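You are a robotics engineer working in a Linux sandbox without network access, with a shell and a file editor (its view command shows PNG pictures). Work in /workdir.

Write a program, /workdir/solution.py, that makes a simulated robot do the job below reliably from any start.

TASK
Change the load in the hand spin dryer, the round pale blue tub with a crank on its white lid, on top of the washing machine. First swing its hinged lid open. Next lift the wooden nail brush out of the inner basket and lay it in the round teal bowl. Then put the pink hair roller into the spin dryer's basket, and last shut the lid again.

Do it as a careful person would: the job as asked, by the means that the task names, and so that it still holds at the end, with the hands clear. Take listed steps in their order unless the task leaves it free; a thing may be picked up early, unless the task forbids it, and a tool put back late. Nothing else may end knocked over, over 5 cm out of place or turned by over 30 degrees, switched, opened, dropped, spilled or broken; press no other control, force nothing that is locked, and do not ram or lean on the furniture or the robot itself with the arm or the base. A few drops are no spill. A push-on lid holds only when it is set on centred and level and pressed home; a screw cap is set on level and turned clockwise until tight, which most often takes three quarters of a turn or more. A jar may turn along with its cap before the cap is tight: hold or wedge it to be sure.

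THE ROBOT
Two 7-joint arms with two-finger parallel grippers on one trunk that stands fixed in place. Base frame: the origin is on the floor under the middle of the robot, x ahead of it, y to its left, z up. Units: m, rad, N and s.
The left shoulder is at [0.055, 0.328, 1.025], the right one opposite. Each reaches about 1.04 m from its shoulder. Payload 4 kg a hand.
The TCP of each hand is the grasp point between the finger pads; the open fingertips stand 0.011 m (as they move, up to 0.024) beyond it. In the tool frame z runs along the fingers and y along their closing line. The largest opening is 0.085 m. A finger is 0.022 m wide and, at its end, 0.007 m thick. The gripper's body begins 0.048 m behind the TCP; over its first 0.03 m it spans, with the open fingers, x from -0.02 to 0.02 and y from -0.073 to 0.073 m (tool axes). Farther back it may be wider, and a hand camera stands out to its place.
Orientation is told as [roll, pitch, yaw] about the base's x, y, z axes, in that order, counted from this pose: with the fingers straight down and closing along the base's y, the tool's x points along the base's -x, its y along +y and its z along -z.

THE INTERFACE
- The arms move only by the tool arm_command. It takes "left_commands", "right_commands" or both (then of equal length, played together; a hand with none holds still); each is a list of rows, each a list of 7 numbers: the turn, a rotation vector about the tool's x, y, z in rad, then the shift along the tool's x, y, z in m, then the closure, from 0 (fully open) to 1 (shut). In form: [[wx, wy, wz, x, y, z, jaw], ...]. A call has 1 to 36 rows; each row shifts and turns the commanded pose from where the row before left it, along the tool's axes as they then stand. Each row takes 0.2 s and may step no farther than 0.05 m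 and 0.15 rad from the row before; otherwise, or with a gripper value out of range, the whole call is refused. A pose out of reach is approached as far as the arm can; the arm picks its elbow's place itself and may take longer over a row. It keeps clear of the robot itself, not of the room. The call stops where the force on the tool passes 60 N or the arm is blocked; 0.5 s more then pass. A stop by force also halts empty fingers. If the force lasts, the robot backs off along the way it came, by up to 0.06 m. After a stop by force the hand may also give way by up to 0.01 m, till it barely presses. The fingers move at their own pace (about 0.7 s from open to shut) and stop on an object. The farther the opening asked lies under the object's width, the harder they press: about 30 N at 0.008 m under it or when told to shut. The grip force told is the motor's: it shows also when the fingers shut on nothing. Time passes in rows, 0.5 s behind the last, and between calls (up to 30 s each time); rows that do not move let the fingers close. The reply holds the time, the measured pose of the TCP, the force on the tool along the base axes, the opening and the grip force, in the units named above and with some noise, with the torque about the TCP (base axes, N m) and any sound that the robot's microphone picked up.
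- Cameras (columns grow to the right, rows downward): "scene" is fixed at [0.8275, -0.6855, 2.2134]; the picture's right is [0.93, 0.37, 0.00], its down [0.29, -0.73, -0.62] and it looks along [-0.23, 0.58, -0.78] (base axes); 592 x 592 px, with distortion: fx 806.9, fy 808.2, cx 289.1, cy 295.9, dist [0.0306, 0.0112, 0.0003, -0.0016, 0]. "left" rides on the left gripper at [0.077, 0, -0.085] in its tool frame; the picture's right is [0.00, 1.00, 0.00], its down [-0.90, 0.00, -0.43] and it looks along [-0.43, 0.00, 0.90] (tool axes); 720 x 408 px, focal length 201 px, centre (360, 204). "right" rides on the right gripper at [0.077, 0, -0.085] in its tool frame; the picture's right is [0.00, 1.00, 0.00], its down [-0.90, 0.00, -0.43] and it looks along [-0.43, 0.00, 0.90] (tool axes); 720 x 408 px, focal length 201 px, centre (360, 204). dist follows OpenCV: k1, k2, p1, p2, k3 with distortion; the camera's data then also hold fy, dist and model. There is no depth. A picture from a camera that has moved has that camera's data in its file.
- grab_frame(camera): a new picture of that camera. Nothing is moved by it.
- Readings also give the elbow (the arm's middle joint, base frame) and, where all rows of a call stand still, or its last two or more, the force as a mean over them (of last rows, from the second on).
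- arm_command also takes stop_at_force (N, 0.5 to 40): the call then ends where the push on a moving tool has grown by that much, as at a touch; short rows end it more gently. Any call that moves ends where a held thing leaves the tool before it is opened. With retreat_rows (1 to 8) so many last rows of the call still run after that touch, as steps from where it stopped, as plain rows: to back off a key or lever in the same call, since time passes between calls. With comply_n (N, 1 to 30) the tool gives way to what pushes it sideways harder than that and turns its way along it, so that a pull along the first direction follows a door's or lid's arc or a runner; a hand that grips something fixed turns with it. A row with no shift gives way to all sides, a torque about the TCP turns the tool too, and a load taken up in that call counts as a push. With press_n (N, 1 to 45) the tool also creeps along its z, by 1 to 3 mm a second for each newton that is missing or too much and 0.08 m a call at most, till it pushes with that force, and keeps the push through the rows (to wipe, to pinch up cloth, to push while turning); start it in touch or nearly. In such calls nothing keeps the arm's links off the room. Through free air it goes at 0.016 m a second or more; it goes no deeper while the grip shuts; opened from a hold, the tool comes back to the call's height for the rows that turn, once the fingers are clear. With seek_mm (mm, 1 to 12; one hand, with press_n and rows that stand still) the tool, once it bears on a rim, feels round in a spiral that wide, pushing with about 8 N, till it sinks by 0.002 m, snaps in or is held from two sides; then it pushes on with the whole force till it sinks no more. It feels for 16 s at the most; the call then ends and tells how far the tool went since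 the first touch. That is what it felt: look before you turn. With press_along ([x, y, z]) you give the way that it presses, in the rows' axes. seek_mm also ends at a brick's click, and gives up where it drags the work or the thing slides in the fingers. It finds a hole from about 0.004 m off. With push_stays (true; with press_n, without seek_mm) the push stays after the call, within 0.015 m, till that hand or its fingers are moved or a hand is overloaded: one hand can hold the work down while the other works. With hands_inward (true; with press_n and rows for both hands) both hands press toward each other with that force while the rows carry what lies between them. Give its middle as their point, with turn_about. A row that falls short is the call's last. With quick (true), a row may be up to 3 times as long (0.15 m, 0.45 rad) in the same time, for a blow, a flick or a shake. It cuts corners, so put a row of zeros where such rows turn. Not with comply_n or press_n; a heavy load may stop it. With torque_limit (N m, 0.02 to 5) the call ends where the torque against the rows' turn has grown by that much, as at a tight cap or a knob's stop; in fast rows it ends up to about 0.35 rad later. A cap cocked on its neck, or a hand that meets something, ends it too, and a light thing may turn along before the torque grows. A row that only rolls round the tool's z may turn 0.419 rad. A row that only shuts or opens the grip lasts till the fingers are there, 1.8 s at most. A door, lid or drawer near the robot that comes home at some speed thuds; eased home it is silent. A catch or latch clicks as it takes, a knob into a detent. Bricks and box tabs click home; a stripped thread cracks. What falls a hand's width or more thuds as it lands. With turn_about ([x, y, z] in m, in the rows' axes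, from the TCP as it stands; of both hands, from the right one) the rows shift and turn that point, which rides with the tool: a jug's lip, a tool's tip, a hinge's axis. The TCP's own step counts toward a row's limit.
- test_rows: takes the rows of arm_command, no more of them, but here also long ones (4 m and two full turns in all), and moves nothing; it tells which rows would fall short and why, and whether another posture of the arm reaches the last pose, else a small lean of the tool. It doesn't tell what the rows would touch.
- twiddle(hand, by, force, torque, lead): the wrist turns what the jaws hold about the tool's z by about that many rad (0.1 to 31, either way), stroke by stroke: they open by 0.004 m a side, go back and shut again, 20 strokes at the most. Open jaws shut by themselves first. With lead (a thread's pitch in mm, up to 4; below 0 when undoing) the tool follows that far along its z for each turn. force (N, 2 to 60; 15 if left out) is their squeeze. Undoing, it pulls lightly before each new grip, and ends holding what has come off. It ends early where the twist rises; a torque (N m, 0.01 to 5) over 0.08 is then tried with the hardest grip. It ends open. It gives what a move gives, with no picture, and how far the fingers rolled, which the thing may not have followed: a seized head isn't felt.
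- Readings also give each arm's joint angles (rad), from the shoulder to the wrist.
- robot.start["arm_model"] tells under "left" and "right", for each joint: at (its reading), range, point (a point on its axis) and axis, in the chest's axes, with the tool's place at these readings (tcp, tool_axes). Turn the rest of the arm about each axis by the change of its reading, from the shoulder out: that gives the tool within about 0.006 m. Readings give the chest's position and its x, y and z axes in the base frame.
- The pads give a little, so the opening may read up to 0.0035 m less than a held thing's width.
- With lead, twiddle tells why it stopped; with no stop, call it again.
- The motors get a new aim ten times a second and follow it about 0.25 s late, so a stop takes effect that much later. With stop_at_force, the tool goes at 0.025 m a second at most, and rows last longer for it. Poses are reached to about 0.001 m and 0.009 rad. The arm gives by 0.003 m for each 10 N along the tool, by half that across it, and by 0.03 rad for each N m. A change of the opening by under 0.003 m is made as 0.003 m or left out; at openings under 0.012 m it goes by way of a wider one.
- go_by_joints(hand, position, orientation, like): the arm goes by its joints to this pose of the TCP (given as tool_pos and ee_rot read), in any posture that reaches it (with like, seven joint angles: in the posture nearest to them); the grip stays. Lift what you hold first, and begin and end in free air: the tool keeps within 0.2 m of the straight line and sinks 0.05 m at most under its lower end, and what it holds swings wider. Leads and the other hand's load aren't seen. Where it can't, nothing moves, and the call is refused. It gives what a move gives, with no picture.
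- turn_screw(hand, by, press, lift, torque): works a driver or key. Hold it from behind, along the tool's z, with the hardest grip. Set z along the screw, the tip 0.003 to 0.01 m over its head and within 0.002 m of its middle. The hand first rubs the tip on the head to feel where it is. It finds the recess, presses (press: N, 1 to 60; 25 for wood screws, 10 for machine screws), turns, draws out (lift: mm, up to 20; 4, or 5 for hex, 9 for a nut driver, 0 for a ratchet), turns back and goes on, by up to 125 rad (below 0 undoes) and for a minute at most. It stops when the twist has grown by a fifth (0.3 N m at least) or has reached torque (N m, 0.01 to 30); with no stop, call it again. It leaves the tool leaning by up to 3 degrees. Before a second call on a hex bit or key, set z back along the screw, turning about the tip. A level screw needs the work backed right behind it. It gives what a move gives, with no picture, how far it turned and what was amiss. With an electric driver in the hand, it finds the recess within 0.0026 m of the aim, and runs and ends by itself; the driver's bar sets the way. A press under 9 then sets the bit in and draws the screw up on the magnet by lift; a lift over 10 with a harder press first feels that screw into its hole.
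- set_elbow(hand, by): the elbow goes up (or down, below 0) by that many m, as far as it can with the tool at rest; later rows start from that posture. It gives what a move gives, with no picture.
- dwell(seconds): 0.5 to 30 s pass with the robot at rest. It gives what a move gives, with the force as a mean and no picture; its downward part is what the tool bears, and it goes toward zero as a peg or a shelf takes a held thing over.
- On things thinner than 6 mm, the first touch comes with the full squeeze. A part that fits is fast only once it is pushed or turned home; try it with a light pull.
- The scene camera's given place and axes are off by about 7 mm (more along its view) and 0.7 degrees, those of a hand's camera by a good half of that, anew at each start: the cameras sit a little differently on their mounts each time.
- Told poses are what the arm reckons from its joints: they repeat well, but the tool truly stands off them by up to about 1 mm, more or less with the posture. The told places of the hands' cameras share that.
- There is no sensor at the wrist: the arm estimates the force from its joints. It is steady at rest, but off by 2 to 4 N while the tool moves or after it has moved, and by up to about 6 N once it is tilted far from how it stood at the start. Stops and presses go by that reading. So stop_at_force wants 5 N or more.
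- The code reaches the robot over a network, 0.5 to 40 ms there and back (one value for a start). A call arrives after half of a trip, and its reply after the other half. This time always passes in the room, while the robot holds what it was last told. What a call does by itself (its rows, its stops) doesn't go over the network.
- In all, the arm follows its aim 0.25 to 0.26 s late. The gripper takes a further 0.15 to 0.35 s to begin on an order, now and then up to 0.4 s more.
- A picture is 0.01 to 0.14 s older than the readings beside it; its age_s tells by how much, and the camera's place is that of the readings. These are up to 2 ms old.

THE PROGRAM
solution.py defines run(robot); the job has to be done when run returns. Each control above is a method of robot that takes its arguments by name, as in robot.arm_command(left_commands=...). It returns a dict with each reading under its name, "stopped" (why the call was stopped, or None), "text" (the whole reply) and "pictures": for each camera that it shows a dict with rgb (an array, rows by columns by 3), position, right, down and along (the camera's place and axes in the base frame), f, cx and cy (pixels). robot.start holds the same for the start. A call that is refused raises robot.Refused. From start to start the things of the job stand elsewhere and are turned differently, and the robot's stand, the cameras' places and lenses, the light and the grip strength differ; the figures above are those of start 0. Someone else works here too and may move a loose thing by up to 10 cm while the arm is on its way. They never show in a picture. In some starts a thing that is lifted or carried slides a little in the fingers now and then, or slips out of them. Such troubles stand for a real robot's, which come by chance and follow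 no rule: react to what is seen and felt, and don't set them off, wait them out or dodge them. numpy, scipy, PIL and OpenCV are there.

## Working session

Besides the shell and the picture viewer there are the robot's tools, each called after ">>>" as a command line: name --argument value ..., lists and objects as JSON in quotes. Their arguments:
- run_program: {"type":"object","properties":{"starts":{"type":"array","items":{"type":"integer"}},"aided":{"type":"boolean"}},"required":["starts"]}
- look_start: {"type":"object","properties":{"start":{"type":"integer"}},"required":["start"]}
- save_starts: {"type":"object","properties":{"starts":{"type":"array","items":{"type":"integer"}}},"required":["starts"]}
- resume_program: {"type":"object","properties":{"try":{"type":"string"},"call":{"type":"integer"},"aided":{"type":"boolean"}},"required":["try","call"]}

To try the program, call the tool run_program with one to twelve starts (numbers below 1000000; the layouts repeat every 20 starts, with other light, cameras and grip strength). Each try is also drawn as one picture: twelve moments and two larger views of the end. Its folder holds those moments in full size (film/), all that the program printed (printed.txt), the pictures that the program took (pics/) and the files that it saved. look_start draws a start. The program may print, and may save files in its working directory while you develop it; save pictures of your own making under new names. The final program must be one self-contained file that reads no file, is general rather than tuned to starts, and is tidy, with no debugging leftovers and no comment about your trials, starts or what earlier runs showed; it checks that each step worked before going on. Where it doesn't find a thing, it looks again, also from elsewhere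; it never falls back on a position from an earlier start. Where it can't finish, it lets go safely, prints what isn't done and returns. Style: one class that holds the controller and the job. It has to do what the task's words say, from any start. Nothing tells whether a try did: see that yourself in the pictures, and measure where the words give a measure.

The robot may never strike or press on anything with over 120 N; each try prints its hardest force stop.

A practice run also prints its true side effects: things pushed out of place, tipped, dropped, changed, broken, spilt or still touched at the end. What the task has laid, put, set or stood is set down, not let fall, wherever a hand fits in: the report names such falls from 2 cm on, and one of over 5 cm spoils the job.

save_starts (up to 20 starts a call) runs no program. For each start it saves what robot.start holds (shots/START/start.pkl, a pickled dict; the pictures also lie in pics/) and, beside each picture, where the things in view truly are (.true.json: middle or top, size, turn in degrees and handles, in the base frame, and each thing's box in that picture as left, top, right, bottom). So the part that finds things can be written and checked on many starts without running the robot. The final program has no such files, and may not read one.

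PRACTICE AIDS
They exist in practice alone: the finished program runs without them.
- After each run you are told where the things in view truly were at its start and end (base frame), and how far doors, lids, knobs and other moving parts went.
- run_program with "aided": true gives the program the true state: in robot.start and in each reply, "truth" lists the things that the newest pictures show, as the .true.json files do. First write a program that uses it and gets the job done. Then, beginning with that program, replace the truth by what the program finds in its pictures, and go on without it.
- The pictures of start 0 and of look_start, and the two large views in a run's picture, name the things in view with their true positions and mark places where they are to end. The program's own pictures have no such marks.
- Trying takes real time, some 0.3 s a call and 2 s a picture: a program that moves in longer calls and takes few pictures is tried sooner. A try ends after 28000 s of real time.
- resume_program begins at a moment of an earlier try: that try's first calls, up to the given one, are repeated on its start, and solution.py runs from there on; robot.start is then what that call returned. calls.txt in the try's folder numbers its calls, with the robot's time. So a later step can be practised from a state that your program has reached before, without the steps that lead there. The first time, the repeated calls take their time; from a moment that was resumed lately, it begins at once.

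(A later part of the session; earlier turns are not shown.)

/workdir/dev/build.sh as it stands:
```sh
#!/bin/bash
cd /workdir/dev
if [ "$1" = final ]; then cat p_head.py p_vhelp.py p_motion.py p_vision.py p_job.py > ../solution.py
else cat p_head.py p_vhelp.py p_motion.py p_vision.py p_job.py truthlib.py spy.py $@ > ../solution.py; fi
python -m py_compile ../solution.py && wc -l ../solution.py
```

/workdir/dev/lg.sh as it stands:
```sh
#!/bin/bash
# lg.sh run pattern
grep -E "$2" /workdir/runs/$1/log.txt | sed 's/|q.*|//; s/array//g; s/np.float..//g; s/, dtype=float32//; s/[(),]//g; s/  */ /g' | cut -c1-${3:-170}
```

```bash
cd /workdir && cat dev/p_job.py
```

```text
    # ---------------------------------------------------------------- the lid

    def at_lid(self, angle, on_lid, on_tool, lean, aside=0.0):
        """Pose that puts a point of the tool on a point of the lid, opened by an angle."""
        hinge, lid = lid_frame(np.array([*self.dryer[:4], angle]))
        axes = attitude(self.dryer[3] + aside, lean)
        return hinge + lid @ on_lid - axes @ on_tool, axes

    def under_tab(self, angle, aside):
        """Pose with the shut fingertips bearing the tab from below."""
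        lean = np.interp(angle, [0, 80 * DEG], [75 * DEG, UPWARD])
        aside *= np.interp(angle, [20 * DEG, 70 * DEG], [1, 0])
        return self.at_lid(angle, [TAB_END - 0.012, 0, TAB_BOTTOM],
                           [HALF_FINGER, 0, tip_depth(0)], lean, aside)

    def round_tab(self, angle, lean):
        """Pose with the ends of the pads on the tab's two sides."""
        return self.at_lid(angle, [TAB_END - 0.007, 0, (TAB_BOTTOM + TAB_TOP) / 2],
                           [0, 0, tip_depth(TAB_WIDTH) - 0.009], lean)

    @staticmethod
    def drawn_back(pose, by):
        place, axes = pose
        return place - by * axes[:, 2], axes

    @staticmethod
    def arc(start, end):
        return np.linspace(start, end, int(abs(end - start) / (2.5 * DEG)) + 2)

    def open_lid(self):
        """Push the lid up by its tab. The tub stands loose, so a rigid grip would drag it."""
        self.find_dryer()
        goal = next((angle for angle in np.arange(91, 76, -1) * DEG
                     if self.reachable(*self.round_tab(angle + 4 * DEG, UPWARD))), 76 * DEG)
        if self.dryer[4] > goal - 5 * DEG:
            self.loads[BRUSH] = self.dryer[:3] + (BASKET_FLOOR + 0.02) * UP, np.eye(3)
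            return True
        start = (self.dryer[4] if self.dryer[4] > SHUT else 0) - 3 * DEG
        inward = np.sign(self.shoulder[1] - self.dryer[1] + 0.05 * np.sign(self.shoulder[1]))
        for aside in np.arange(0, 46, 9) * DEG * inward:
            place, axes = self.under_tab(start, aside)
            before = place - 0.04 * turn(UP, self.dryer[3] + aside) @ AHEAD
            if self.reachable(before, axes):
                break
        self.set_jaws(0)
        self.travel(before, axes)
        if self.dryer_moved():
            raise RuntimeError("the spin dryer has moved")
        if not self.move([(place, axes)], 0.004, stop_at_force=TOUCH):
            self.move([(before, axes)])
            raise RuntimeError("the fingers did not get under the tab")
        if self.move([self.under_tab(a, aside) for a in self.arc(start, max(start, goal - 15 * DEG))]):
            self.move([self.under_tab(a, aside) for a in self.arc(goal - 15 * DEG, goal)], stop_at_force=BUMP)
        self.move([self.drawn_back(self.pose, 0.14)])
        self.dryer[4] = goal
        return False

    def stroke_lid(self, goal, lean):
        """Pinch the tab, swing the lid down to an angle and let go; tells whether it was held."""
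        self.set_jaws(TAB_WIDTH - 0.005)
        held = abs(self.width - TAB_WIDTH) < 0.004
        if held:
            # Bearing down a little keeps the loose tub from being lifted and drawn along.
            offset = self.pose[0] - self.round_tab(self.dryer[4], lean)[0] - 0.0015 * UP

            def poses(angles):
                return [(place + offset, axes) for place, axes in (self.round_tab(a, lean) for a in angles)]

            held = self.move(poses(self.arc(self.dryer[4], max(goal, min(self.dryer[4], 6 * DEG)))))
            if held and goal == 0:
                self.move(poses([-2 * DEG]), 0.002, stop_at_force=TOUCH)
            self.dryer[4] = goal
        self.set_jaws(TAB_WIDTH + 0.022)
        return held

    def shut_lid(self):
        """Bring the lid down by its tab, taking a new hold now and then to ease the strain."""
        self.find_dryer()
        angle = self.dryer[4]
        if angle < SHUT:
            return True
        # The lid stays put only while it is well open, so its last stretch is a single stroke.
        lean, goals = (UPWARD, np.linspace(angle, 48 * DEG, 3)[1:]) if angle > 60 * DEG else (60 * DEG, [0])
        grip = self.round_tab(angle, lean)
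        self.set_jaws(TAB_WIDTH + 0.022)
        self.travel(*self.drawn_back(grip, 0.14 if angle > 60 * DEG else 0.06))
        if self.dryer_moved():
            raise RuntimeError("the spin dryer has moved")
        self.move([self.drawn_back(grip, 0.05)])
        for goal in goals:
            if not (self.move([self.round_tab(self.dryer[4], lean)], 0.005, stop_at_force=TOUCH)
                    and self.stroke_lid(goal, lean)):
                break
        self.move([self.drawn_back(self.pose, 0.07)])
        return False

    # -------------------------------------------------------------- the loads

    def plan_set_down(self, held):
        """Best pose for setting a held load down in its vessel, and its cost."""
        kind, place_in_hand, axes_in_hand = held
        vessel = self.bowl if kind == BRUSH else self.dryer[:3]
        outward = bearing(vessel - self.shoulder)
        offsets = (0,) if kind == BRUSH else (0, 0.015, 0.03, 0.045)
        tilts = np.arange(-30, 31, 6) * DEG
        aside, tilt, offset, upright = combinations(np.arange(-75, 76, 15) * DEG, tilts, offsets,
                                                    (0,) if kind == BRUSH else (0, 1))
        level = np.arctan2(axes_in_hand[2, 0], axes_in_hand[0, 0]) + upright * np.pi / 2
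        lean = wrap(level - 25 * DEG, np.pi) + 25 * DEG + tilt
        axes = attitude(outward + aside, lean)
        middles = vessel + offset[:, None] * (turn(UP, outward) @ AHEAD)
        middles[:, 2] = self.floor_under(vessel) + half_height(kind, axes @ axes_in_hand)
        places = middles - axes @ place_in_hand
        gaps = self.descent_clearance(places, axes, SIZE[kind][1] + 0.012, kind)
        cost = self.tightness(gaps) + self.strain(places, axes) + 0.1 * abs(aside) + 8 * tilt ** 2 + 3 * offset
        best = np.argmin(cost)
        return (places[best], axes[best]), cost[best]

    @staticmethod
    def tightness(gaps):
        return (np.maximum(0.014 - gaps, 0) / 0.008) ** 2

    def grasp_choices(self, kind):
        """Tool poses that take a load from above, with a cost for each."""
        middle, own = self.loads[kind]
        outward = bearing(middle - self.shoulder)
        if abs(own[2, 0]) > 0.8:
            aside, lean = combinations(np.arange(-90, 91, 15) * DEG, np.arange(0, 61, 5) * DEG)
            axes = attitude(outward + aside, lean)
            spot = middle + (SIZE[kind][0] / 2 - 0.03) * own[:, 0] * np.sign(own[2, 0])
            return spot - 0.008 * axes[..., 2], axes, 0.15 * abs(aside) + 0.5 * abs(lean - 30 * DEG)
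        heading = outward + wrap(bearing(own[:, 0]) - outward, np.pi)
        along = own[:, 0] * np.sign(np.cos(bearing(own[:, 0]) - heading))
        lean, offset, cant, skew = combinations(
            np.arange(-16, 49, 4) * DEG, np.linspace(-0.36, 0.36, 9) * SIZE[kind][0],
            np.array([0, -10, 10, -20, 20]) * DEG, np.array([0, -20, 20]) * DEG)
        axes = turn(turn(UP, heading) @ AHEAD, cant) @ attitude(heading + skew, lean)
        places = middle + (kind == BRUSH) * 0.006 * UP + np.outer(offset, along) - 0.012 * axes[..., 2]
        fingertip = [HALF_FINGER, SIZE[kind][1] / 2 + 0.015, tip_depth(SIZE[kind][1])]
        lift = np.maximum(self.floor_under(middle) + 0.004 + abs(axes[:, 2]) @ fingertip - places[:, 2], 0)
        cost = 0.5 * abs(lean - 15 * DEG) + 25 * abs(offset) + 4 * abs(cant) + 5 * abs(skew) + 150 * lift
        return places + np.outer(lift, UP), axes, cost

    def plan_grasp(self, kind):
        """The grasp and jaw opening that suit both the load's place and its vessel."""
        middle, own = self.loads[kind]
        places, axes, wish = self.grasp_choices(kind)
        wish += self.strain(places, axes)
        plans = []
        for spare, penalty in ((0.026, 0), (0.014, 0.4)):
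            opening = SIZE[kind][1] + spare
            gaps = self.descent_clearance(places, axes, opening, kind)
            cost = wish + penalty + self.tightness(gaps)
            for i in np.argsort(cost)[:15]:
                if gaps[i] > -SQUEEZE:
                    held = kind, (middle - places[i]) @ axes[i], axes[i].T @ own
                    plans.append((cost[i] + 0.5 * self.plan_set_down(held)[1], i, opening))
        if not plans:
            raise RuntimeError(f"the hand does not fit round the {kind}")
        _, best, opening = min(plans)
        return (places[best], axes[best]), opening

    def rise(self):
        """Go straight up till the fingers and their load are over the rim around them."""
        place = self.pose[0]
        in_tub = length(place[:2] - self.dryer[:2]) < TUB_RADIUS
        level = self.worktop + (TUB_HEIGHT if in_tub else BOWL_HEIGHT) + 0.065
        if place[2] < level:
            self.shift((level - place[2]) * UP, step=0.012)

    def descend(self, pose, heights, name, moved):
        """Come down on a pose in stages, and look at each whether the thing aimed at has moved."""
        place, axes = pose
        # A place that two measurements in a row agree on outweighs these half-hidden glimpses.
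        confirmed = self.last_aim is not None and length(place - self.last_aim) < MOVED / 2
        self.last_aim = None
        self.travel(place + heights[0] * UP, axes)
        for height in heights:
            if height < heights[0]:
                self.move([(place + height * UP, axes)], 0.005, stop_at_force=TOUCH)
            if length(self.pose[0] - place - height * UP) > 0.012:
                raise RuntimeError(f"the hand was stopped on its way down to the {name}")
            if not confirmed and moved():
                self.last_aim = place
                raise RuntimeError(f"the {name} has moved")

    def pick_up(self, kind):
        grasp, opening = self.plan_grasp(kind)
        self.set_jaws(opening)
        self.descend(grasp, (0.07, 0.04, 0), kind, lambda: self.load_moved(kind))
        self.set_jaws(0.018)
        if not self.holds():
            raise RuntimeError(f"the fingers missed the {kind}")
        middle, own = self.loads.pop(kind)
        place, axes = self.picked_at = self.pose
        # The pads centre the load and turn it square to themselves.
        along = own[:, 0] @ axes
        self.held = (kind, (middle - place) @ axes * [1, 0, 1],
                     turn(ACROSS, -np.arctan2(along[2], along[0])))
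        self.rise()

    def set_down(self, kind):
        """Lower the held load into its vessel; tells whether it was felt to land."""
        pose, _ = self.plan_set_down(self.held)
        if kind == BRUSH:
            self.descend(pose, (0.10, 0.065, 0.025), "bowl", self.bowl_moved)
        else:
            self.descend(pose, (0.16, 0.10, 0.025), "spin dryer", self.dryer_moved)
        return self.lower_to_touch(pose)

    def lower_to_touch(self, pose):
        touched = not self.move([(pose[0] - 0.012 * UP, pose[1])], 0.0015, stop_at_force=TOUCH)
        self.let_go()
        return touched

    def let_go(self):
        if self.held is not None:
            place = self.pose[0]
            self.loads[self.held[0]] = np.array([*place[:2], self.floor_under(place) + 0.025]), np.eye(3)
            self.held = None
        self.set_jaws(self.width + 0.014)
        self.rise()

    def arrived(self, kind):
        """Whether a load lies in its vessel, as both were last seen."""
        middle = self.loads[kind][0]
        vessel, radius, rim = ((self.bowl, BOWL_RADIUS - 0.025, BOWL_HEIGHT) if kind == BRUSH else
                               (self.dryer, BASKET_RADIUS - 0.008, BASKET_HEIGHT - 0.04))
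        return length(middle[:2] - vessel[:2]) < radius and middle[2] < self.worktop + rim

    def transfer(self, kind):
        """Bring a load to its vessel from wherever it is, be that the hand."""
        if kind == BRUSH:
            self.find_bowl()
        elif self.held is not None:
            self.find_dryer()
        if self.held is None:
            self.find_load(kind)
            if self.arrived(kind):
                return True
            self.pick_up(kind)
        landed = self.set_down(kind)
        # Glare can hide a pale load; it then counts if it was felt to land inside its vessel.
        return self.arrived(kind) if self.measure_load(kind, self.loads.pop(kind)[0]) else landed

    # ---------------------------------------------------------------- the job

    def choose_hand(self):
        """Work with the arm that has the shorter way to the dryer and the bowl."""
        views = [self.develop(picture, name) for name, picture in self.robot.start["pictures"].items()]
        self.dryer, self.bowl = [next(iter(spot(*views)), None) for spot in (self.spot_dryer, self.spot_bowl)]
        places = np.array([thing[:3] for thing in (self.dryer, self.bowl) if thing is not None])
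        if len(places):
            self.hand = min(self.shoulders, key=lambda hand: length(places - self.shoulders[hand]).max())

    def withdraw(self):
        """Put back whatever is still in the hand and take the hand clear."""
        if self.held is not None and self.holds():
            self.descend(self.picked_at, (0.16, 0.025), "load's old place", lambda: False)
            self.lower_to_touch(self.picked_at)
        self.travel(*self.resting_pose())

    def persist(self, step):
        """Repeat a step till it sees its goal reached, starting over after any mishap."""
        for _ in range(12):
            try:
                if step():
                    return
            except RuntimeError as trouble:
                print(f"Trying again: {trouble}.")
                self.recover()
        raise RuntimeError("too many attempts have failed")

    def recover(self):
        """Get the hand up and free, keeping hold of a load that it still has."""
        if self.held is not None and self.holds():
            self.rise()
        elif self.dryer is not None:
            self.let_go()

    def run(self):
        steps = [("open the lid", self.open_lid),
                 ("lay the nail brush in the bowl", lambda: self.transfer(BRUSH)),
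                 ("put the hair roller into the basket", lambda: self.transfer(ROLLER)),
                 ("shut the lid", self.shut_lid)]
        try:
            self.choose_hand()
            self.take_posture(0.9)
            self.calibrate_camera()
            while steps:
                self.persist(steps[0][1])
                print(f"Done: {steps.pop(0)[0]}.")
        except (RuntimeError, LookupError, self.robot.Refused) as trouble:
            print(f"Giving up: {trouble}. Not done: {', '.join(name for name, _ in steps)}.")
        try:
            self.withdraw()
        except (RuntimeError, self.robot.Refused) as trouble:
            print(f"The hand is not back at rest: {trouble}.")


def run(robot):
    SpinDryerJob(robot).run()
```

```bash
cd /workdir && dev/build.sh && cat dev/spy.py && cat dev/rep.py && cat dev/wind.py
```

```text
1276 ../solution.py


import pickle, sys, contextlib, time, traceback
np.set_printoptions(precision=4, suppress=True, linewidth=200)
class Spy:
    def __init__(s, robot):
        s.r=robot; s.Refused=robot.Refused; s.T={}; s.n=0; s.calls=0; s.start=s.note(robot.start); s.job=None
        pickle.dump(robot.start,open('start.pk','wb'))
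    def note(s,r):
        for x in r.get('truth') or []: s.T[x['name']]=x
        return r
    def who(s):
        return '/'.join(f.name for f in traceback.extract_stack() if hasattr(SpinDryerJob,f.name) and f.name not in('run','play','move','snap','transfer','search','persist','snap_from_best','measure_dryer','measure_load','measure_bowl'))
    def state(s):
        T=s.T; o=''
        if 'hand spin dryer lid' in T: d=true_dryer(T); o+=f" D{d[:3].round(3)} {T['hand spin dryer lid']['now']}"
        for k,n in(('nail brush','N'),('hair roller','R'),('mixing bowl','B')):
            if k in T: o+=f" {n}{T[k]['centre']}"+(f"t{T[k].get('tilt')}" if T[k].get('tilt') else '')
        return o.replace(', ',' ')
    def log(s,r,extra=''):
        h=s.job.hand; s.calls+=1; s.note(r)
        z=(Rotation.from_euler('xyz',r[h+'_ee_rot']).as_matrix()@FINGERS_DOWN)[:,2]
        print(f"#{s.calls} {r['clock']} {s.who()} {extra} p{np.round(r[h+'_tool_pos'],3)} lean{np.degrees(np.arccos(-z[2])):.0f} F{np.round(r[h+'_ft_force'])} w{r[h+'_grip_width']} g{r[h+'_gripper_force']} |q{np.round(r[h+'_joint angles'],1)} e{np.round(r[h+'_elbow'],2)}|{s.state()}",'STOP '+r['stopped'] if r['stopped'] else '',*[f'{k}={v}' for k,v in r.items() if 'sound' in k or 'hear' in k or 'micro' in k])
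        return r
    def arm_command(s,**k): return s.log(s.r.arm_command(**k),f"n{len(k[s.job.hand+'_commands'])}")
    def go_by_joints(s,**k):
        try: return s.log(s.r.go_by_joints(**k))
        except s.Refused as e: print('Trying REFUSED',e); raise
    def set_elbow(s,**k): return s.log(s.r.set_elbow(**k),'raise_elbow')
    def dwell(s,**k): return s.log(s.r.dwell(**k))
    def grab_frame(s,camera):
        r=s.note(s.r.grab_frame(camera=camera)); s.calls+=1; j=s.job; tag=s.who().replace('/look_at','').replace('/look_down_on','').replace('/','-')
        pickle.dump(dict(pic=r['pictures'][camera],truth=dict(s.T),seen=[x['name'] for x in r.get('truth') or []],cam=camera,hand=j.hand,reading={k:v for k,v in {**j.reading,**r}.items() if k!='pictures'},mount=j.mount_error,held=j.held,dryer=None if j.dryer is None else j.dryer.copy(),bowl=j.bowl,loads=dict(j.loads)),open(f's{s.calls:03d}_{camera}_{tag}.pkl','wb'))
        return r
def run(robot):
    with open('log.txt','w',buffering=1) as f, contextlib.redirect_stdout(f):
        spy=Spy(robot); job=spy.job=SpinDryerJob(spy); t=time.process_time()
        def wrapm(name,after):
            fn=getattr(job,name)
            def g(*a,**k):
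                r=fn(*a,**k)
                try: print('  =',name,after(r,*a))
                except KeyError: print('  =',name,'(no truth)',r if name.endswith('moved') else (job.dryer if 'dryer' in name else job.bowl if 'bowl' in name else [(k,v[0],v[1][:,0]) for k,v in job.loads.items()]))
                return r
            setattr(job,name,g)
        wrapm('find_dryer',lambda r,*a:('err',((job.dryer-true_dryer(spy.T))*[1e3,1e3,1e3,57.3,57.3]).round(1)))
        wrapm('find_bowl',lambda r,*a:('err',((job.bowl-true_bowl(spy.T))*1e3).round(1)))
        wrapm('find_load',lambda r,k,*a:(k,'err',((job.loads[k][0]-true_load(spy.T,k)[0])*1e3).round(1),job.loads[k][1][:,0].round(2),true_load(spy.T,k)[1][:,0].round(2)))
        wrapm('plan_grasp',lambda r,k:(r[0][0]-job.loads[k][0],r[0][1][:,2].round(2),r[1],'gap',job.descent_clearance(r[0][0][None],r[0][1][None],r[1],k)))
        wrapm('calibrate_camera',lambda r:(job.mount_error*[1e3,1e3,1e3,57.3,57.3,57.3]).round(2))
        def wrapf(name,after):
            fn=globals()[name]
            def g(*a,**k):
                r=fn(*a,**k); print('  ~',name,spy.who(),after(r,*a)); return r
            globals()[name]=g
        wrapf('drift',lambda r,l,st,p:((r[:2]*1e3).round(1),l(np.array([st,st+r])).round(2)))
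        wrapf('fit_dryer',lambda r,*a:(r[0],round(r[1],2)))
        wrapf('fit_load',lambda r,*a:(r[0][0],r[0][1][:,0].round(2),r[0][1][2,2].round(1),round(r[1],2)))
        job.run(); print('cpu',time.process_time()-t)
    for l in open('log.txt'):
        if l.startswith(('Trying','Giving','The hand')): print(l.strip())
import sys,re,glob,numpy as np
num=lambda t:np.array([float(x) for x in re.findall(r'-?\d+\.?\d*(?:e-?\d+)?',t)])
np.set_printoptions(precision=3,suppress=True,linewidth=200)
for d in sorted(glob.glob(f'/workdir/runs/{sys.argv[1]}*'),key=lambda d:int(d.split('start')[1].split('_')[0])):
    L=open(d+'/log.txt').read().splitlines(); C=[l for l in L if l.startswith('#')]
    e=np.array([num(re.search(r' e\[(.*?)\]',l)[1]) for l in C]); q=np.array([num(re.search(r'\|q\[(.*?)\]',l)[1]) for l in C])
    F=np.array([num(re.search(r' F\[(.*?)\]',l)[1]) for l in C])
    D=np.array([num(m[1]) for l in C if (m:=re.search(r' D\[(.*?)\]',l))])
    B=np.array([num(m[1]) for l in C if (m:=re.search(r' B\[(.*?)\]',l))])
    def err(n): 
        a=[abs(num(re.search(r"'err', array\((.*?)\)",l)[1])) for l in L if l.startswith('  = '+n) and "'err'" in l]
        return ' '.join('%.1f'%x for x in np.max(a,0)) if a else '-'
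    gaps=[round(num(l.split("'gap'")[1])[0]*1e3) for l in L if "'gap'" in l]
    print(d.split('/')[-1],f"t{C[-1].split()[1]} ez{e[:,2].min():.2f} q2>{q[:-1,1].min():.1f} elb{sum('raise_elbow' in l for l in C)} F{np.linalg.norm(F,axis=1).max():.0f}",
      f"D{np.linalg.norm(D-D[0],axis=1).max()*1e3:.0f} B{np.linalg.norm(B-B[0],axis=1).max()*1e3:.0f}" if len(D) else '',f"| {err('find_dryer')} | {err('find_bowl')} | {err('find_load')} | gaps{gaps}")
    for l in C:
        if 'heard=' in l and 'heard=None' not in l or ('STOP' in l and not re.search('lower_to_touch|stroke_lid n',l)):
            print('     ',re.sub(r'\|q.*\|','',l).split(' p[')[0],re.sub(r'.*(STOP.{0,75}|heard=.*).*',r'\1',l), 'LEFT' if 'left the tool' in l else '')
import re,glob,pickle,sys,numpy as np
for d in sorted(glob.glob(f'runs/{sys.argv[1]}_start*')):
    o=[]; prev=None; was=False; top=0
    for l in open(d+'/log.txt'):
        if 'did not get' in l: o.append('STUCK'); break
        if not l.startswith('#'): continue
        q=np.array(re.search(r'\|q\[(.*?)\]',l)[1].split(),float); n=l.split()[0]; who=l.split()[2].split('/'); lean=re.search(r'lean(\d+)',l)[1]
        now=(int(abs(q[[0,2]]).max()>2.0), int(abs(q[[4,6]]).max()>2.0)); top=max(top,abs(q[::2]).max())
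        if prev and now!=was: o.append(f"{n[1:]}:{who[0][:6]}{'.L' if 'look_at' in who else ''}{'.E' if 'raise_elbow' in who else ''} {prev}>{lean} {'S'*now[0]}{'W'*now[1]}")
        prev,was=lean,now
    print(d[9:],top,'; '.join(o))
```

>>> run_program --starts '[40,47,22]' --aided true

```text
start 40: the program ran to its end; ended at 296 s after 138 calls; force stops 0; side effects: none; picture: runs/016_start40/film.png
truly, at the start (base frame, m): hand spin dryer lid middle [0.742, 0.341, 1.022], turned to -0.0 degrees (shut 0.0, open 100.0); mixing bowl middle [0.564, 0.051, 0.874], turned 3.0 degrees; hair roller middle [0.563, 0.305, 0.876], turned 104.0 degrees; spin dryer crank middle [0.708, 0.339, 1.046], turned to 0.0 degrees (shut 0.0, open 360.0); face cloth middle [0.68, -0.362, 0.849], its own corners [[0.631, -0.476, 0.847], [0.635, -0.475, 0.854], [0.626, -0.256, 0.853], [0.621, -0.256, 0.847]], 53% lying open; washing machine soap drawer middle [0.573, 0.309, 0.763], slid to 0.0 (shut 0.0, open 0.2); tumble dryer program dial middle [0.504, -0.507, 0.77], turned to -0.0 degrees (shut 0.0, open 315.0); tumble dryer water tank middle [0.577, -0.319, 0.762], slid to 0.0 (shut 0.0, open 0.2); washing machine program dial middle [0.491, 0.123, 0.77], turned to -0.0 degrees (shut 0.0, open 315.0); hand spin dryer middle [0.743, 0.341, 0.929], turned -87.0 degrees
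truly, at the end (base frame, m): hand spin dryer lid middle [0.741, 0.34, 1.022], turned to -0.0 degrees (shut 0.0, open 100.0); nail brush middle [0.562, 0.052, 0.863], turned -29.0 degrees; mixing bowl middle [0.564, 0.051, 0.874], turned 3.0 degrees; spin dryer crank middle [0.706, 0.338, 1.046], turned to 0.0 degrees (shut 0.0, open 360.0); face cloth middle [0.68, -0.362, 0.849], its own corners [[0.631, -0.476, 0.847], [0.635, -0.475, 0.854], [0.626, -0.256, 0.853], [0.621, -0.256, 0.847]], 53% lying open; tumble dryer program dial middle [0.504, -0.507, 0.77], turned to -0.0 degrees (shut 0.0, open 315.0); tumble dryer water tank middle [0.577, -0.319, 0.762], slid to 0.0 (shut 0.0, open 0.2); hand spin dryer middle [0.741, 0.34, 0.929], turned -86.0 degrees; laundry capsule middle [0.674, 0.097, 0.858], turned -87.0 degrees
truly, parts that move: hand spin dryer lid turns from 0 (shut) to 100 (open) degrees: -0 at the start, -0 to 93.9 on the way, -0 at the end; spin dryer crank turns from 0 (shut) to 360 (open) degrees: 0 at the start, 0 to 0 on the way, 0 at the end; washing machine soap drawer slides from 0 (shut) to 200 (open) mm: 0 at the start, 0 to 0 on the way, 0 at the end; tumble dryer program dial turns from 0 (shut) to 315 (open) degrees: -0 at the start, -0 to -0 on the way, -0 at the end; tumble dryer water tank slides from 0 (shut) to 200 (open) mm: 0 at the start, 0 to 0 on the way, 0 at the end; washing machine program dial turns from 0 (shut) to 315 (open) degrees: -0 at the start, -0 to -0 on the way, -0 at the end; washing machine power button slides from 0 (shut) to 2 (open) mm: -0 at the start, -0 to -0 on the way, -0 at the end; spin dryer basket turns from 0 (shut) to 360 (open) degrees: -0 at the start, -1.3 to -0 on the way, -0.6 at the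 end

start 47: the program ran to its end; ended at 278 s after 135 calls; force stops 0; side effects: none; picture: runs/016_start47/film.png
truly, at the start (base frame, m): hand spin dryer lid middle [0.737, 0.292, 1.026], turned to -0.0 degrees (shut 0.0, open 100.0); mixing bowl middle [0.56, 0.002, 0.878], turned 3.0 degrees; hair roller middle [0.555, -0.105, 0.88], turned 75.0 degrees; spin dryer crank middle [0.703, 0.29, 1.05], turned to 0.0 degrees (shut 0.0, open 360.0); face cloth middle [0.676, -0.397, 0.853], its own corners [[0.626, -0.511, 0.851], [0.63, -0.51, 0.857], [0.621, -0.29, 0.856], [0.616, -0.291, 0.851]], 53% lying open; tumble dryer water tank middle [0.572, -0.354, 0.766], slid to 0.0 (shut 0.0, open 0.2); washing machine soap drawer middle [0.567, 0.274, 0.767], slid to 0.0 (shut 0.0, open 0.2); tumble dryer program dial middle [0.499, -0.541, 0.774], turned to -0.0 degrees (shut 0.0, open 315.0); hand spin dryer middle [0.738, 0.292, 0.933], turned -87.0 degrees; washing machine program dial middle [0.486, 0.089, 0.774], turned to -0.0 degrees (shut 0.0, open 315.0)
truly, at the end (base frame, m): hand spin dryer lid middle [0.732, 0.293, 1.026], turned to -0.0 degrees (shut 0.0, open 100.0); nail brush middle [0.56, 0.001, 0.867], turned -33.0 degrees; mixing bowl middle [0.56, 0.002, 0.878], turned 3.0 degrees; spin dryer crank middle [0.698, 0.291, 1.05], turned to 0.0 degrees (shut 0.0, open 360.0); face cloth middle [0.676, -0.397, 0.853], its own corners [[0.626, -0.511, 0.851], [0.63, -0.51, 0.857], [0.621, -0.29, 0.856], [0.616, -0.291, 0.851]], 53% lying open; tumble dryer water tank middle [0.572, -0.354, 0.766], slid to 0.0 (shut 0.0, open 0.2); hand spin dryer middle [0.733, 0.293, 0.933], turned -88.0 degrees; tumble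 dryer program dial middle [0.499, -0.541, 0.774], turned to -0.0 degrees (shut 0.0, open 315.0)
truly, parts that move: hand spin dryer lid turns from 0 (shut) to 100 (open) degrees: -0 at the start, -0 to 94.1 on the way, -0 at the end; spin dryer crank turns from 0 (shut) to 360 (open) degrees: 0 at the start, 0 to 0 on the way, 0 at the end; tumble dryer water tank slides from 0 (shut) to 200 (open) mm: 0 at the start, 0 to 0 on the way, 0 at the end; washing machine soap drawer slides from 0 (shut) to 200 (open) mm: 0 at the start, 0 to 0 on the way, 0 at the end; tumble dryer program dial turns from 0 (shut) to 315 (open) degrees: -0 at the start, -0 to -0 on the way, -0 at the end; washing machine program dial turns from 0 (shut) to 315 (open) degrees: -0 at the start, -0 to -0 on the way, -0 at the end; spin dryer basket turns from 0 (shut) to 360 (open) degrees: -0 at the start, -2.2 to -0 on the way, -2.2 at the end; spin dryer basket turns from 0 (shut) to 360 (open) degrees: -0 at the start, -2.4 to -0 on the way, -2.2 at the end

start 22: the program ran to its end; ended at 291 s after 139 calls; force stops 0; side effects: none; picture: runs/016_start22/film.png
truly, at the start (base frame, m): hand spin dryer lid middle [0.787, -0.006, 1.037], turned to -0.0 degrees (shut 0.0, open 100.0); mixing bowl middle [0.564, -0.262, 0.889], turned -7.0 degrees; hair roller middle [0.557, 0.012, 0.891], turned -3.0 degrees; washing machine start button middle [0.502, -0.267, 0.769], slid to -0.0 (shut 0.0, open 0.002); laundry capsule middle [0.673, -0.295, 0.873], turned -97.0 degrees; tumble dryer water tank middle [0.535, -0.459, 0.777], slid to 0.0 (shut 0.0, open 0.2); face cloth middle [0.629, -0.518, 0.864], its own corners [[0.561, -0.623, 0.862], [0.566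, -0.623, 0.869], [0.593, -0.404, 0.868], [0.589, -0.404, 0.862]], 53% lying open; laundry capsule middle [0.68, -0.235, 0.873], turned -97.0 degrees; laundry capsule tub middle [0.699, -0.268, 0.884], turned -97.0 degrees; washing machine power button middle [0.514, -0.163, 0.769], slid to -0.0 (shut 0.0, open 0.002); laundry capsule middle [0.719, -0.3, 0.873], turned -97.0 degrees; laundry capsule middle [0.726, -0.241, 0.873], turned -97.0 degrees
truly, at the end (base frame, m): hand spin dryer lid middle [0.787, -0.006, 1.037], turned to -0.0 degrees (shut 0.0, open 100.0); nail brush middle [0.562, -0.259, 0.878], turned -68.0 degrees; mixing bowl middle [0.564, -0.262, 0.889], turned -7.0 degrees; hair roller middle [0.82, 0.005, 0.933], turned 23.0 degrees; spin dryer crank middle [0.753, -0.002, 1.061], turned to -0.0 degrees (shut 0.0, open 360.0); laundry capsule middle [0.68, -0.235, 0.873], turned -97.0 degrees; laundry capsule middle [0.673, -0.295, 0.873], turned -97.0 degrees; laundry capsule tub middle [0.699, -0.268, 0.884], turned -97.0 degrees; laundry capsule middle [0.726, -0.241, 0.873], turned -97.0 degrees; laundry capsule middle [0.719, -0.3, 0.873], turned -97.0 degrees
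truly, parts that move: hand spin dryer lid turns from 0 (shut) to 100 (open) degrees: -0 at the start, -0 to 94.1 on the way, -0 at the end; washing machine start button slides from 0 (shut) to 2 (open) mm: -0 at the start, -0 to -0 on the way, -0 at the end; tumble dryer water tank slides from 0 (shut) to 200 (open) mm: 0 at the start, 0 to 0 on the way, 0 at the end; washing machine power button slides from 0 (shut) to 2 (open) mm: -0 at the start, -0 to -0 on the way, -0 at the end; spin dryer crank turns from 0 (shut) to 360 (open) degrees: 0 at the start, 0 to 0 on the way, -0 at the end; washing machine program dial turns from 0 (shut) to 315 (open) degrees: -0 at the start, -0 to -0 on the way, -0 at the end; washing machine soap drawer slides from 0 (shut) to 200 (open) mm: 0 at the start, 0 to 0 on the way, 0 at the end; spin dryer basket turns from 0 (shut) to 360 (open) degrees: -0 at the start, -0 to 0.9 on the way, 0.6 at the end
```

```bash
cd /workdir && python dev/rep.py 016; python dev/wind.py 016; grep -h -E "Trying|Giving|Done|cpu" runs/016_start*/log.txt; dev/lg.sh 016_start22 'take_posture' 220;  dev/lg.sh 016_start40 'take_posture' 220
```

```text
016_start22 t290.7 ez1.19 q2>0.2 elb1 F5 D1 B0 | 4.0 1.5 1.7 0.6 2.0 | 0.3 1.6 1.7 | 0.8 0.4 1.7 | gaps[13, 29]
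016_start40 t296.5 ez1.30 q2>0.0 elb2 F6 D2 B0 | 2.2 1.1 1.3 0.5 1.1 | 0.3 0.4 1.0 | 0.7 0.8 1.0 | gaps[15, 29]
016_start47 t278.3 ez1.27 q2>0.0 elb1 F6 D4 B0 | 1.2 1.2 3.9 0.6 0.7 | 0.2 2.0 0.2 | 0.5 1.6 0.7 | gaps[15, 13]
start22 2.7 53:set_do 41>40 W; 55:set_do 40>40 ; 67:find_l 45>45 W; 70:pick_u 45>90 ; 137:shut_l.L 40>76 W; 139:withdr 76>35 
start40 2.2 67:pick_u 45>45 W; 68:pick_u 45>25 ; 127:shut_l.L 60>60 S; 128:shut_l.L 60>90 
start47 2.8 123:shut_l 60>60 W; 128:shut_l.L 60>90 ; 132:shut_l.L 41>76 W; 135:withdr 76>35 
Done: open the lid.
Done: lay the nail brush in the bowl.
Done: put the hair roller into the basket.
Done: shut the lid.
cpu 19.824867327
Done: open the lid.
Done: lay the nail brush in the bowl.
Done: put the hair roller into the basket.
Done: shut the lid.
cpu 21.227468084
Done: open the lid.
Done: lay the nail brush in the bowl.
Done: put the hair roller into the basket.
Done: shut the lid.
cpu 21.402641806000002
#1 8.3 take_posture p[0.548 0.011 1.196] lean38 F[-0. -0. 0.] w0.0852 g0.1 D[ 0.79 -0.006 0.859] -0.0 R[0.557 0.012 0.891] B[0.564 -0.262 0.889] 
#11 26.2 open_lid/find_dryer/look_at/travel/mind_posture/take_posture p[0.613 0.056 1.586] lean119 F[ 3. -0. 1.] w0.0852 g0.0 D[ 0.79 -0.006 0.859] -0.0 R[0.557 0.012 0.891] B[0.564 -0.262 0.889] 
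#25 62.5 open_lid/find_dryer/look_at/travel/mind_posture/take_posture p[0.548 0.011 1.196] lean38 F[1. 1. 1.] w0.0852 g0.0 D[ 0.79 -0.007 0.859] 94.1 R[0.557 0.012 0.891] B[0.564 -0.262 0.889] 
#71 149.6 pick_up/descend/travel/mind_posture/take_posture p[0.548 0.01 1.196] lean39 F[ 2. -0. 2.] w0.0559 g0.1 D[ 0.79 -0.007 0.859] 94.1 N[0.562 -0.259 0.878] R[0.557 0.012 0.891] B[0.564 -0.262 0.889] 
#95 197.7 shut_lid/find_dryer/look_at/travel/mind_posture/take_posture p[0.613 0.056 1.585] lean119 F[ 2. -1. -0.] w0.0852 g0.0 D[ 0.79 -0.007 0.859] 94.1 N[0.562 -0.259 0.878] R[0.821 0.005 0.933] B[0.564 -0.262 0.889] 
#99 210.0 shut_lid/find_dryer/look_at/travel/mind_posture/take_posture p[0.548 0.011 1.196] lean39 F[2. 0. 3.] w0.0852 g0.0 D[ 0.79 -0.007 0.859] 94.1 N[0.562 -0.259 0.878] R[0.821 0.005 0.933] B[0.564 -0.262 0.889] 
#104 223.8 shut_lid/travel/mind_posture/take_posture p[0.612 0.056 1.586] lean119 F[2. 1. 0.] w0.072 g0.1 D[ 0.79 -0.007 0.859] 94.1 N[0.562 -0.259 0.878] R[0.821 0.005 0.933] B[0.564 -0.262 0.889] 
#121 258.5 shut_lid/find_dryer/look_at/travel/mind_posture/take_posture p[0.548 0.011 1.195] lean38 F[1. 0. 1.] w0.0852 g0.0 D[ 0.791 -0.006 0.859] 48.7 N[0.562 -0.259 0.878] R[0.821 0.005 0.933] B[0.564 -0.262 0.889] 
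#1 8.5 take_posture p[ 0.538 -0.01 1.196] lean38 F[-1. -1. -2.] w0.0852 g0.0 D[0.744 0.341 0.844] -0.0 R[0.563 0.305 0.876] B[0.564 0.051 0.874] 
#11 26.4 open_lid/find_dryer/look_at/travel/mind_posture/take_posture p[ 0.603 -0.055 1.585] lean119 F[-1. -1. -4.] w0.0852 g0.0 D[0.744 0.341 0.844] -0.0 R[0.563 0.305 0.876] B[0.564 0.051 0.874] 
#27 75.0 find_bowl/look_down_on/travel/mind_posture/take_posture p[ 0.538 -0.01 1.196] lean39 F[-1. -2. -3.] w0.0852 g0.0 D[0.744 0.341 0.844] 93.9 N[0.745 0.341 0.9] R[0.563 0.305 0.876] B[0.564 0.051 0.874] 
#91 184.3 shut_lid/find_dryer/look_at/travel/mind_posture/take_posture p[ 0.602 -0.056 1.586] lean119 F[ 0. -2. -3.] w0.0852 g0.1 D[0.744 0.341 0.844] 93.9 N[0.562 0.052 0.863] R[0.776 0.343 0.918] B[0.564 0.051 0.874] 
#116 232.0 shut_lid/travel/mind_posture/take_posture p[ 0.538 -0.009 1.195] lean39 F[-3. -3. -1.] w0.0724 g0.0 D[0.745 0.342 0.844] 47.2 N[0.562 0.052 0.863] R[0.777 0.344 0.918] B[0.564 0.051 0.874] 
#129 264.1 shut_lid/find_dryer/look_at/travel/mind_posture/take_posture p[ 0.537 -0.01 1.196] lean39 F[-2. -3. -2.] w0.0852 g0.0 D[0.742 0.34 0.844] -0.0 N[0.562 0.052 0.863] R[0.775 0.343 0.918] B[0.564 0.051 0.874] 
#133 276.2 shut_lid/find_dryer/look_at/travel/mind_posture/take_posture p[ 0.603 -0.055 1.586] lean119 F[-0. -1. -3.] w0.0852 g0.1 D[0.742 0.34 0.844] -0.0 N[0.562 0.052 0.863] R[0.775 0.343 0.918] B[0.564 0.051 0.874] 
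#137 293.8 withdraw/travel/mind_posture/take_posture p[ 0.538 -0.011 1.195] lean39 F[-1. -1. -3.] w0.0852 g0.1 D[0.742 0.34 0.844] -0.0 N[0.562 0.052 0.863] R[0.775 0.343 0.918] B[0.564 0.051 0.874] 
```

View /workdir/runs/016_start40/film.png

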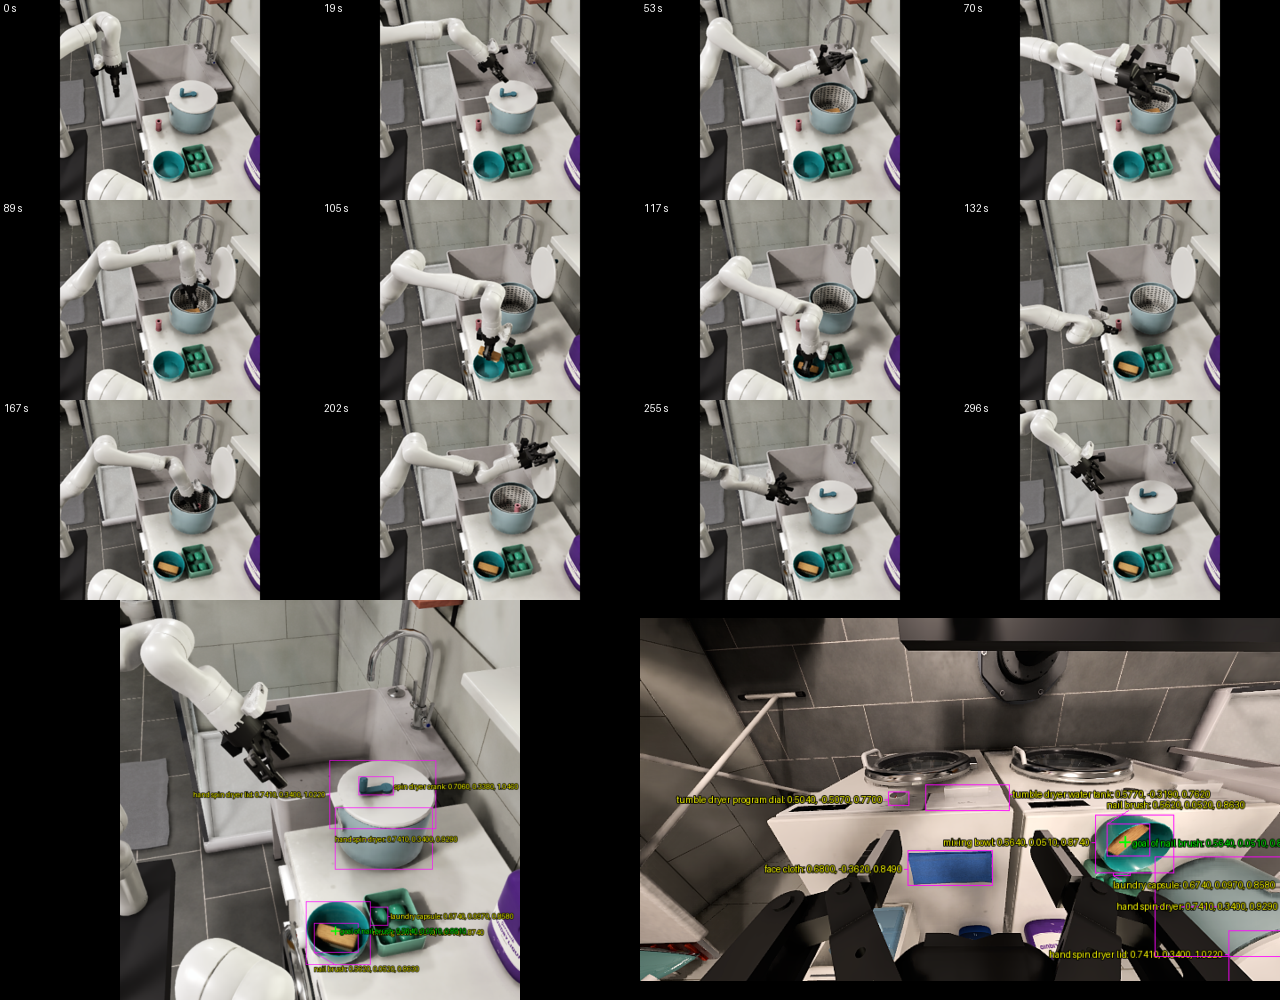

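```bash
cd /workdir && for s in 22 40; do grep take_posture runs/016_start$s/log.txt | sed -E 's/^(#[0-9]+) .*(lean[0-9]+).*\|(q.*)\|.*/\1 \2 \3/'; done; grep -E '^#(5[0-9]|6[0-9]|70) ' runs/016_start22/log.txt | sed -E 's/ F\[.*\|(q.*)\|.*/ \1/'; grep -E '^#(12[0-9]|13[0-9]) ' runs/016_start47/log.txt | sed -E 's/ F\[.*\|(q.*)\|.*/ \1/'
```

```text
#1 lean38 q[ 0.1  0.3 -0.7  1.3  0.3  0.9 -0.2] e[ 0.17 -0.33  1.43]
#11 lean119 q[ 0.2  0.2 -0.5  1.3 -0.1 -0.5  0.2] e[ 0.16 -0.31  1.43]
#25 lean38 q[ 0.1  0.3 -0.7  1.3  0.3  0.9 -0.2] e[ 0.17 -0.32  1.43]
#71 lean39 q[ 0.1  0.3 -0.7  1.3  0.3  0.9 -0.2] e[ 0.17 -0.32  1.43]
#95 lean119 q[ 0.3  0.2 -0.5  1.3 -0.1 -0.5  0.2] e[ 0.16 -0.31  1.43]
#99 lean39 q[ 0.1  0.3 -0.7  1.3  0.3  0.9 -0.2] e[ 0.17 -0.33  1.43]
#104 lean119 q[ 0.2  0.2 -0.5  1.3 -0.1 -0.5  0.2] e[ 0.16 -0.31  1.43]
#121 lean38 q[ 0.1  0.3 -0.7  1.3  0.3  0.9 -0.2] e[ 0.17 -0.33  1.43]
#1 lean38 q[ 0.6  0.2 -0.   1.4  0.   0.9 -0. ] e[0.13 0.29 1.44]
#11 lean119 q[ 0.6  0.2 -0.   1.4 -0.  -0.5  0. ] e[0.13 0.29 1.44]
#27 lean39 q[ 0.6  0.2  0.   1.4 -0.   0.9  0. ] e[0.13 0.29 1.44]
#91 lean119 q[ 0.6  0.2 -0.   1.4  0.  -0.5  0. ] e[0.13 0.29 1.44]
#116 lean39 q[ 0.6  0.2  0.   1.4  0.   0.9 -0. ] e[0.13 0.29 1.44]
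#129 lean39 q[ 0.6  0.2 -0.1  1.4  0.   0.9 -0. ] e[0.13 0.29 1.44]
#133 lean119 q[ 0.6  0.2 -0.   1.4 -0.  -0.5  0. ] e[0.13 0.29 1.44]
#137 lean39 q[ 0.6  0.2 -0.1  1.4  0.   0.9 -0. ] e[0.13 0.29 1.44]
#50 101.8 set_down/descend n8 p[ 0.572 -0.284  0.934] lean41 q[ 0.6  0.6  0.2  1.6  0.7  1.1 -2. ] e[ 0.27 -0.19  1.37]
#53 107.6 set_down/lower_to_touch n25 p[ 0.573 -0.285  0.9  ] lean40 q[ 0.6  0.7  0.2  1.6  0.7  1.  -2.1] e[ 0.28 -0.18  1.35]
#54 108.7 set_down/lower_to_touch/let_go/set_jaws n1 p[ 0.572 -0.285  0.899] lean40 q[ 0.6  0.7  0.2  1.6  0.7  1.  -2.1] e[ 0.28 -0.18  1.35]
#55 110.7 set_down/lower_to_touch/let_go/rise/shift n7 p[ 0.572 -0.284  0.982] lean40 q[ 0.6  0.6  0.2  1.6  0.7  1.2 -1.9] e[ 0.25 -0.21  1.38]
#56 112.2 look_down_on/set_jaws n1 p[ 0.572 -0.284  0.982] lean40 q[ 0.6  0.6  0.2  1.6  0.7  1.2 -1.9] e[ 0.25 -0.21  1.38]
#57 115.6 look_down_on/travel n14 p[ 0.521 -0.289  0.996] lean15 q[-0.1  0.3 -0.3  1.8  0.1  0.8 -0.1] e[ 0.16 -0.35  1.43]
#59 118.7 look_down_on/travel n11 p[ 0.514 -0.168  0.979] lean35 q[ 0.9  0.5  0.2  1.6  0.6  1.1 -1.9] e[ 0.19 -0.19  1.4 ]
#62 123.0 find_load/look_down_on/travel n16 p[ 0.511 -0.023  0.99 ] lean15 q[ 0.4  0.5 -0.4  1.5  0.2  0.9 -0.2] e[ 0.24 -0.27  1.4 ]
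#64 126.3 find_load/look_down_on/travel n12 p[ 0.558 -0.1    0.978] lean45 q[-0.5  0.9 -1.1  1.5 -0.   0.9  1.4] e[ 0.34 -0.5   1.29]
#66 128.9 find_load/look_down_on/travel/mind_posture raise_elbow p[ 0.558 -0.1    0.978] lean45 q[-0.2  0.7 -0.4  1.5 -0.6  1.1  1.9] e[ 0.31 -0.39  1.36]
#67 134.8 find_load/look_down_on/travel n21 p[0.442 0.045 0.977] lean45 q[ 1.6  0.7  0.7  1.6 -2.7 -1.   1.4] e[ 0.05 -0.06  1.35]
#69 137.4 pick_up/set_jaws n1 p[0.443 0.045 0.977] lean45 q[ 1.6  0.7  0.7  1.6 -2.7 -1.   1.4] e[ 0.05 -0.06  1.35]
#70 142.6 pick_up/descend/travel/mind_posture/travel n21 p[0.644 0.078 1.436] lean90 q[ 0.6  0.2 -0.1  1.4 -1.8 -0.   1.9] e[ 0.14 -0.29  1.44]
#120 236.8 shut_lid n1 p[0.643 0.289 1.246] lean60 q[ 0.4  0.   0.2  1.7  0.4  0.4 -0.5] e[0.07 0.33 1.44]
#121 239.3 shut_lid n10 p[0.687 0.291 1.22 ] lean60 q[ 0.3  0.1  0.2  1.7  0.3  0.3 -0.4] e[0.11 0.32 1.44]
#122 240.8 shut_lid/stroke_lid/set_jaws n1 p[0.686 0.29  1.22 ] lean60 q[ 0.3  0.1  0.2  1.7  0.3  0.3 -0.4] e[0.11 0.32 1.44]
#123 245.1 shut_lid/stroke_lid n18 p[0.599 0.287 1.057] lean60 q[ 0.4  0.1  0.2  2.3  2.6  0.3 -2.8] e[0.12 0.31 1.44]
#124 248.0 shut_lid/stroke_lid n19 p[0.598 0.287 1.041] lean60 q[ 0.2  0.2 -0.   2.3  2.6  0.4 -2.8] e[0.14 0.32 1.44]
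#125 249.2 shut_lid/stroke_lid/set_jaws n1 p[0.597 0.287 1.041] lean60 q[ 0.2  0.2 -0.   2.3  2.6  0.4 -2.7] e[0.14 0.32 1.44]
#126 251.0 shut_lid n3 p[0.538 0.285 1.075] lean60 q[ 0.3 -0.   0.   2.3  2.2  0.3 -2.4] e[0.05 0.34 1.44]
#127 252.2 shut_lid/find_dryer/look_at/set_jaws n1 p[0.538 0.285 1.075] lean60 q[ 0.3 -0.   0.   2.3  2.2  0.3 -2.4] e[0.05 0.34 1.44]
#128 257.1 shut_lid/find_dryer/look_at/travel/mind_posture/travel n21 p[ 0.63  -0.076  1.438] lean90 q[ 0.5  0.2 -0.2  1.4  1.9  0.  -1.9] e[0.13 0.3  1.44]
#129 263.3 shut_lid/find_dryer/look_at/travel/mind_posture/take_posture  p[ 0.538 -0.01   1.195] lean39 q[ 0.6  0.2 -0.1  1.4  0.   0.9 -0. ] e[0.13 0.29 1.44]
#130 267.4 shut_lid/find_dryer/look_at/travel n14 p[0.667 0.289 1.161] lean41 q[ 0.3  0.2  0.2  1.5  0.   0.7 -0.1] e[0.16 0.31 1.43]
#132 270.8 shut_lid/find_dryer/look_at/travel n8 p[0.542 0.24  1.052] lean76 q[ 1.7  0.8  1.3  2.2  1.4  0.4 -2.5] e[0.04 0.02 1.31]
#134 274.6 withdraw/travel/mind_posture raise_elbow p[0.542 0.24  1.052] lean76 q[ 1.   0.5  0.2  2.2  1.6  1.2 -2.6] e[0.17 0.18 1.4 ]
#135 278.3 withdraw/travel n11 p[0.474 0.229 1.224] lean35 q[ 1.4 -0.3  0.8  1.6  0.4  1.2 -0.4] e[0.04 0.44 1.43]
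```

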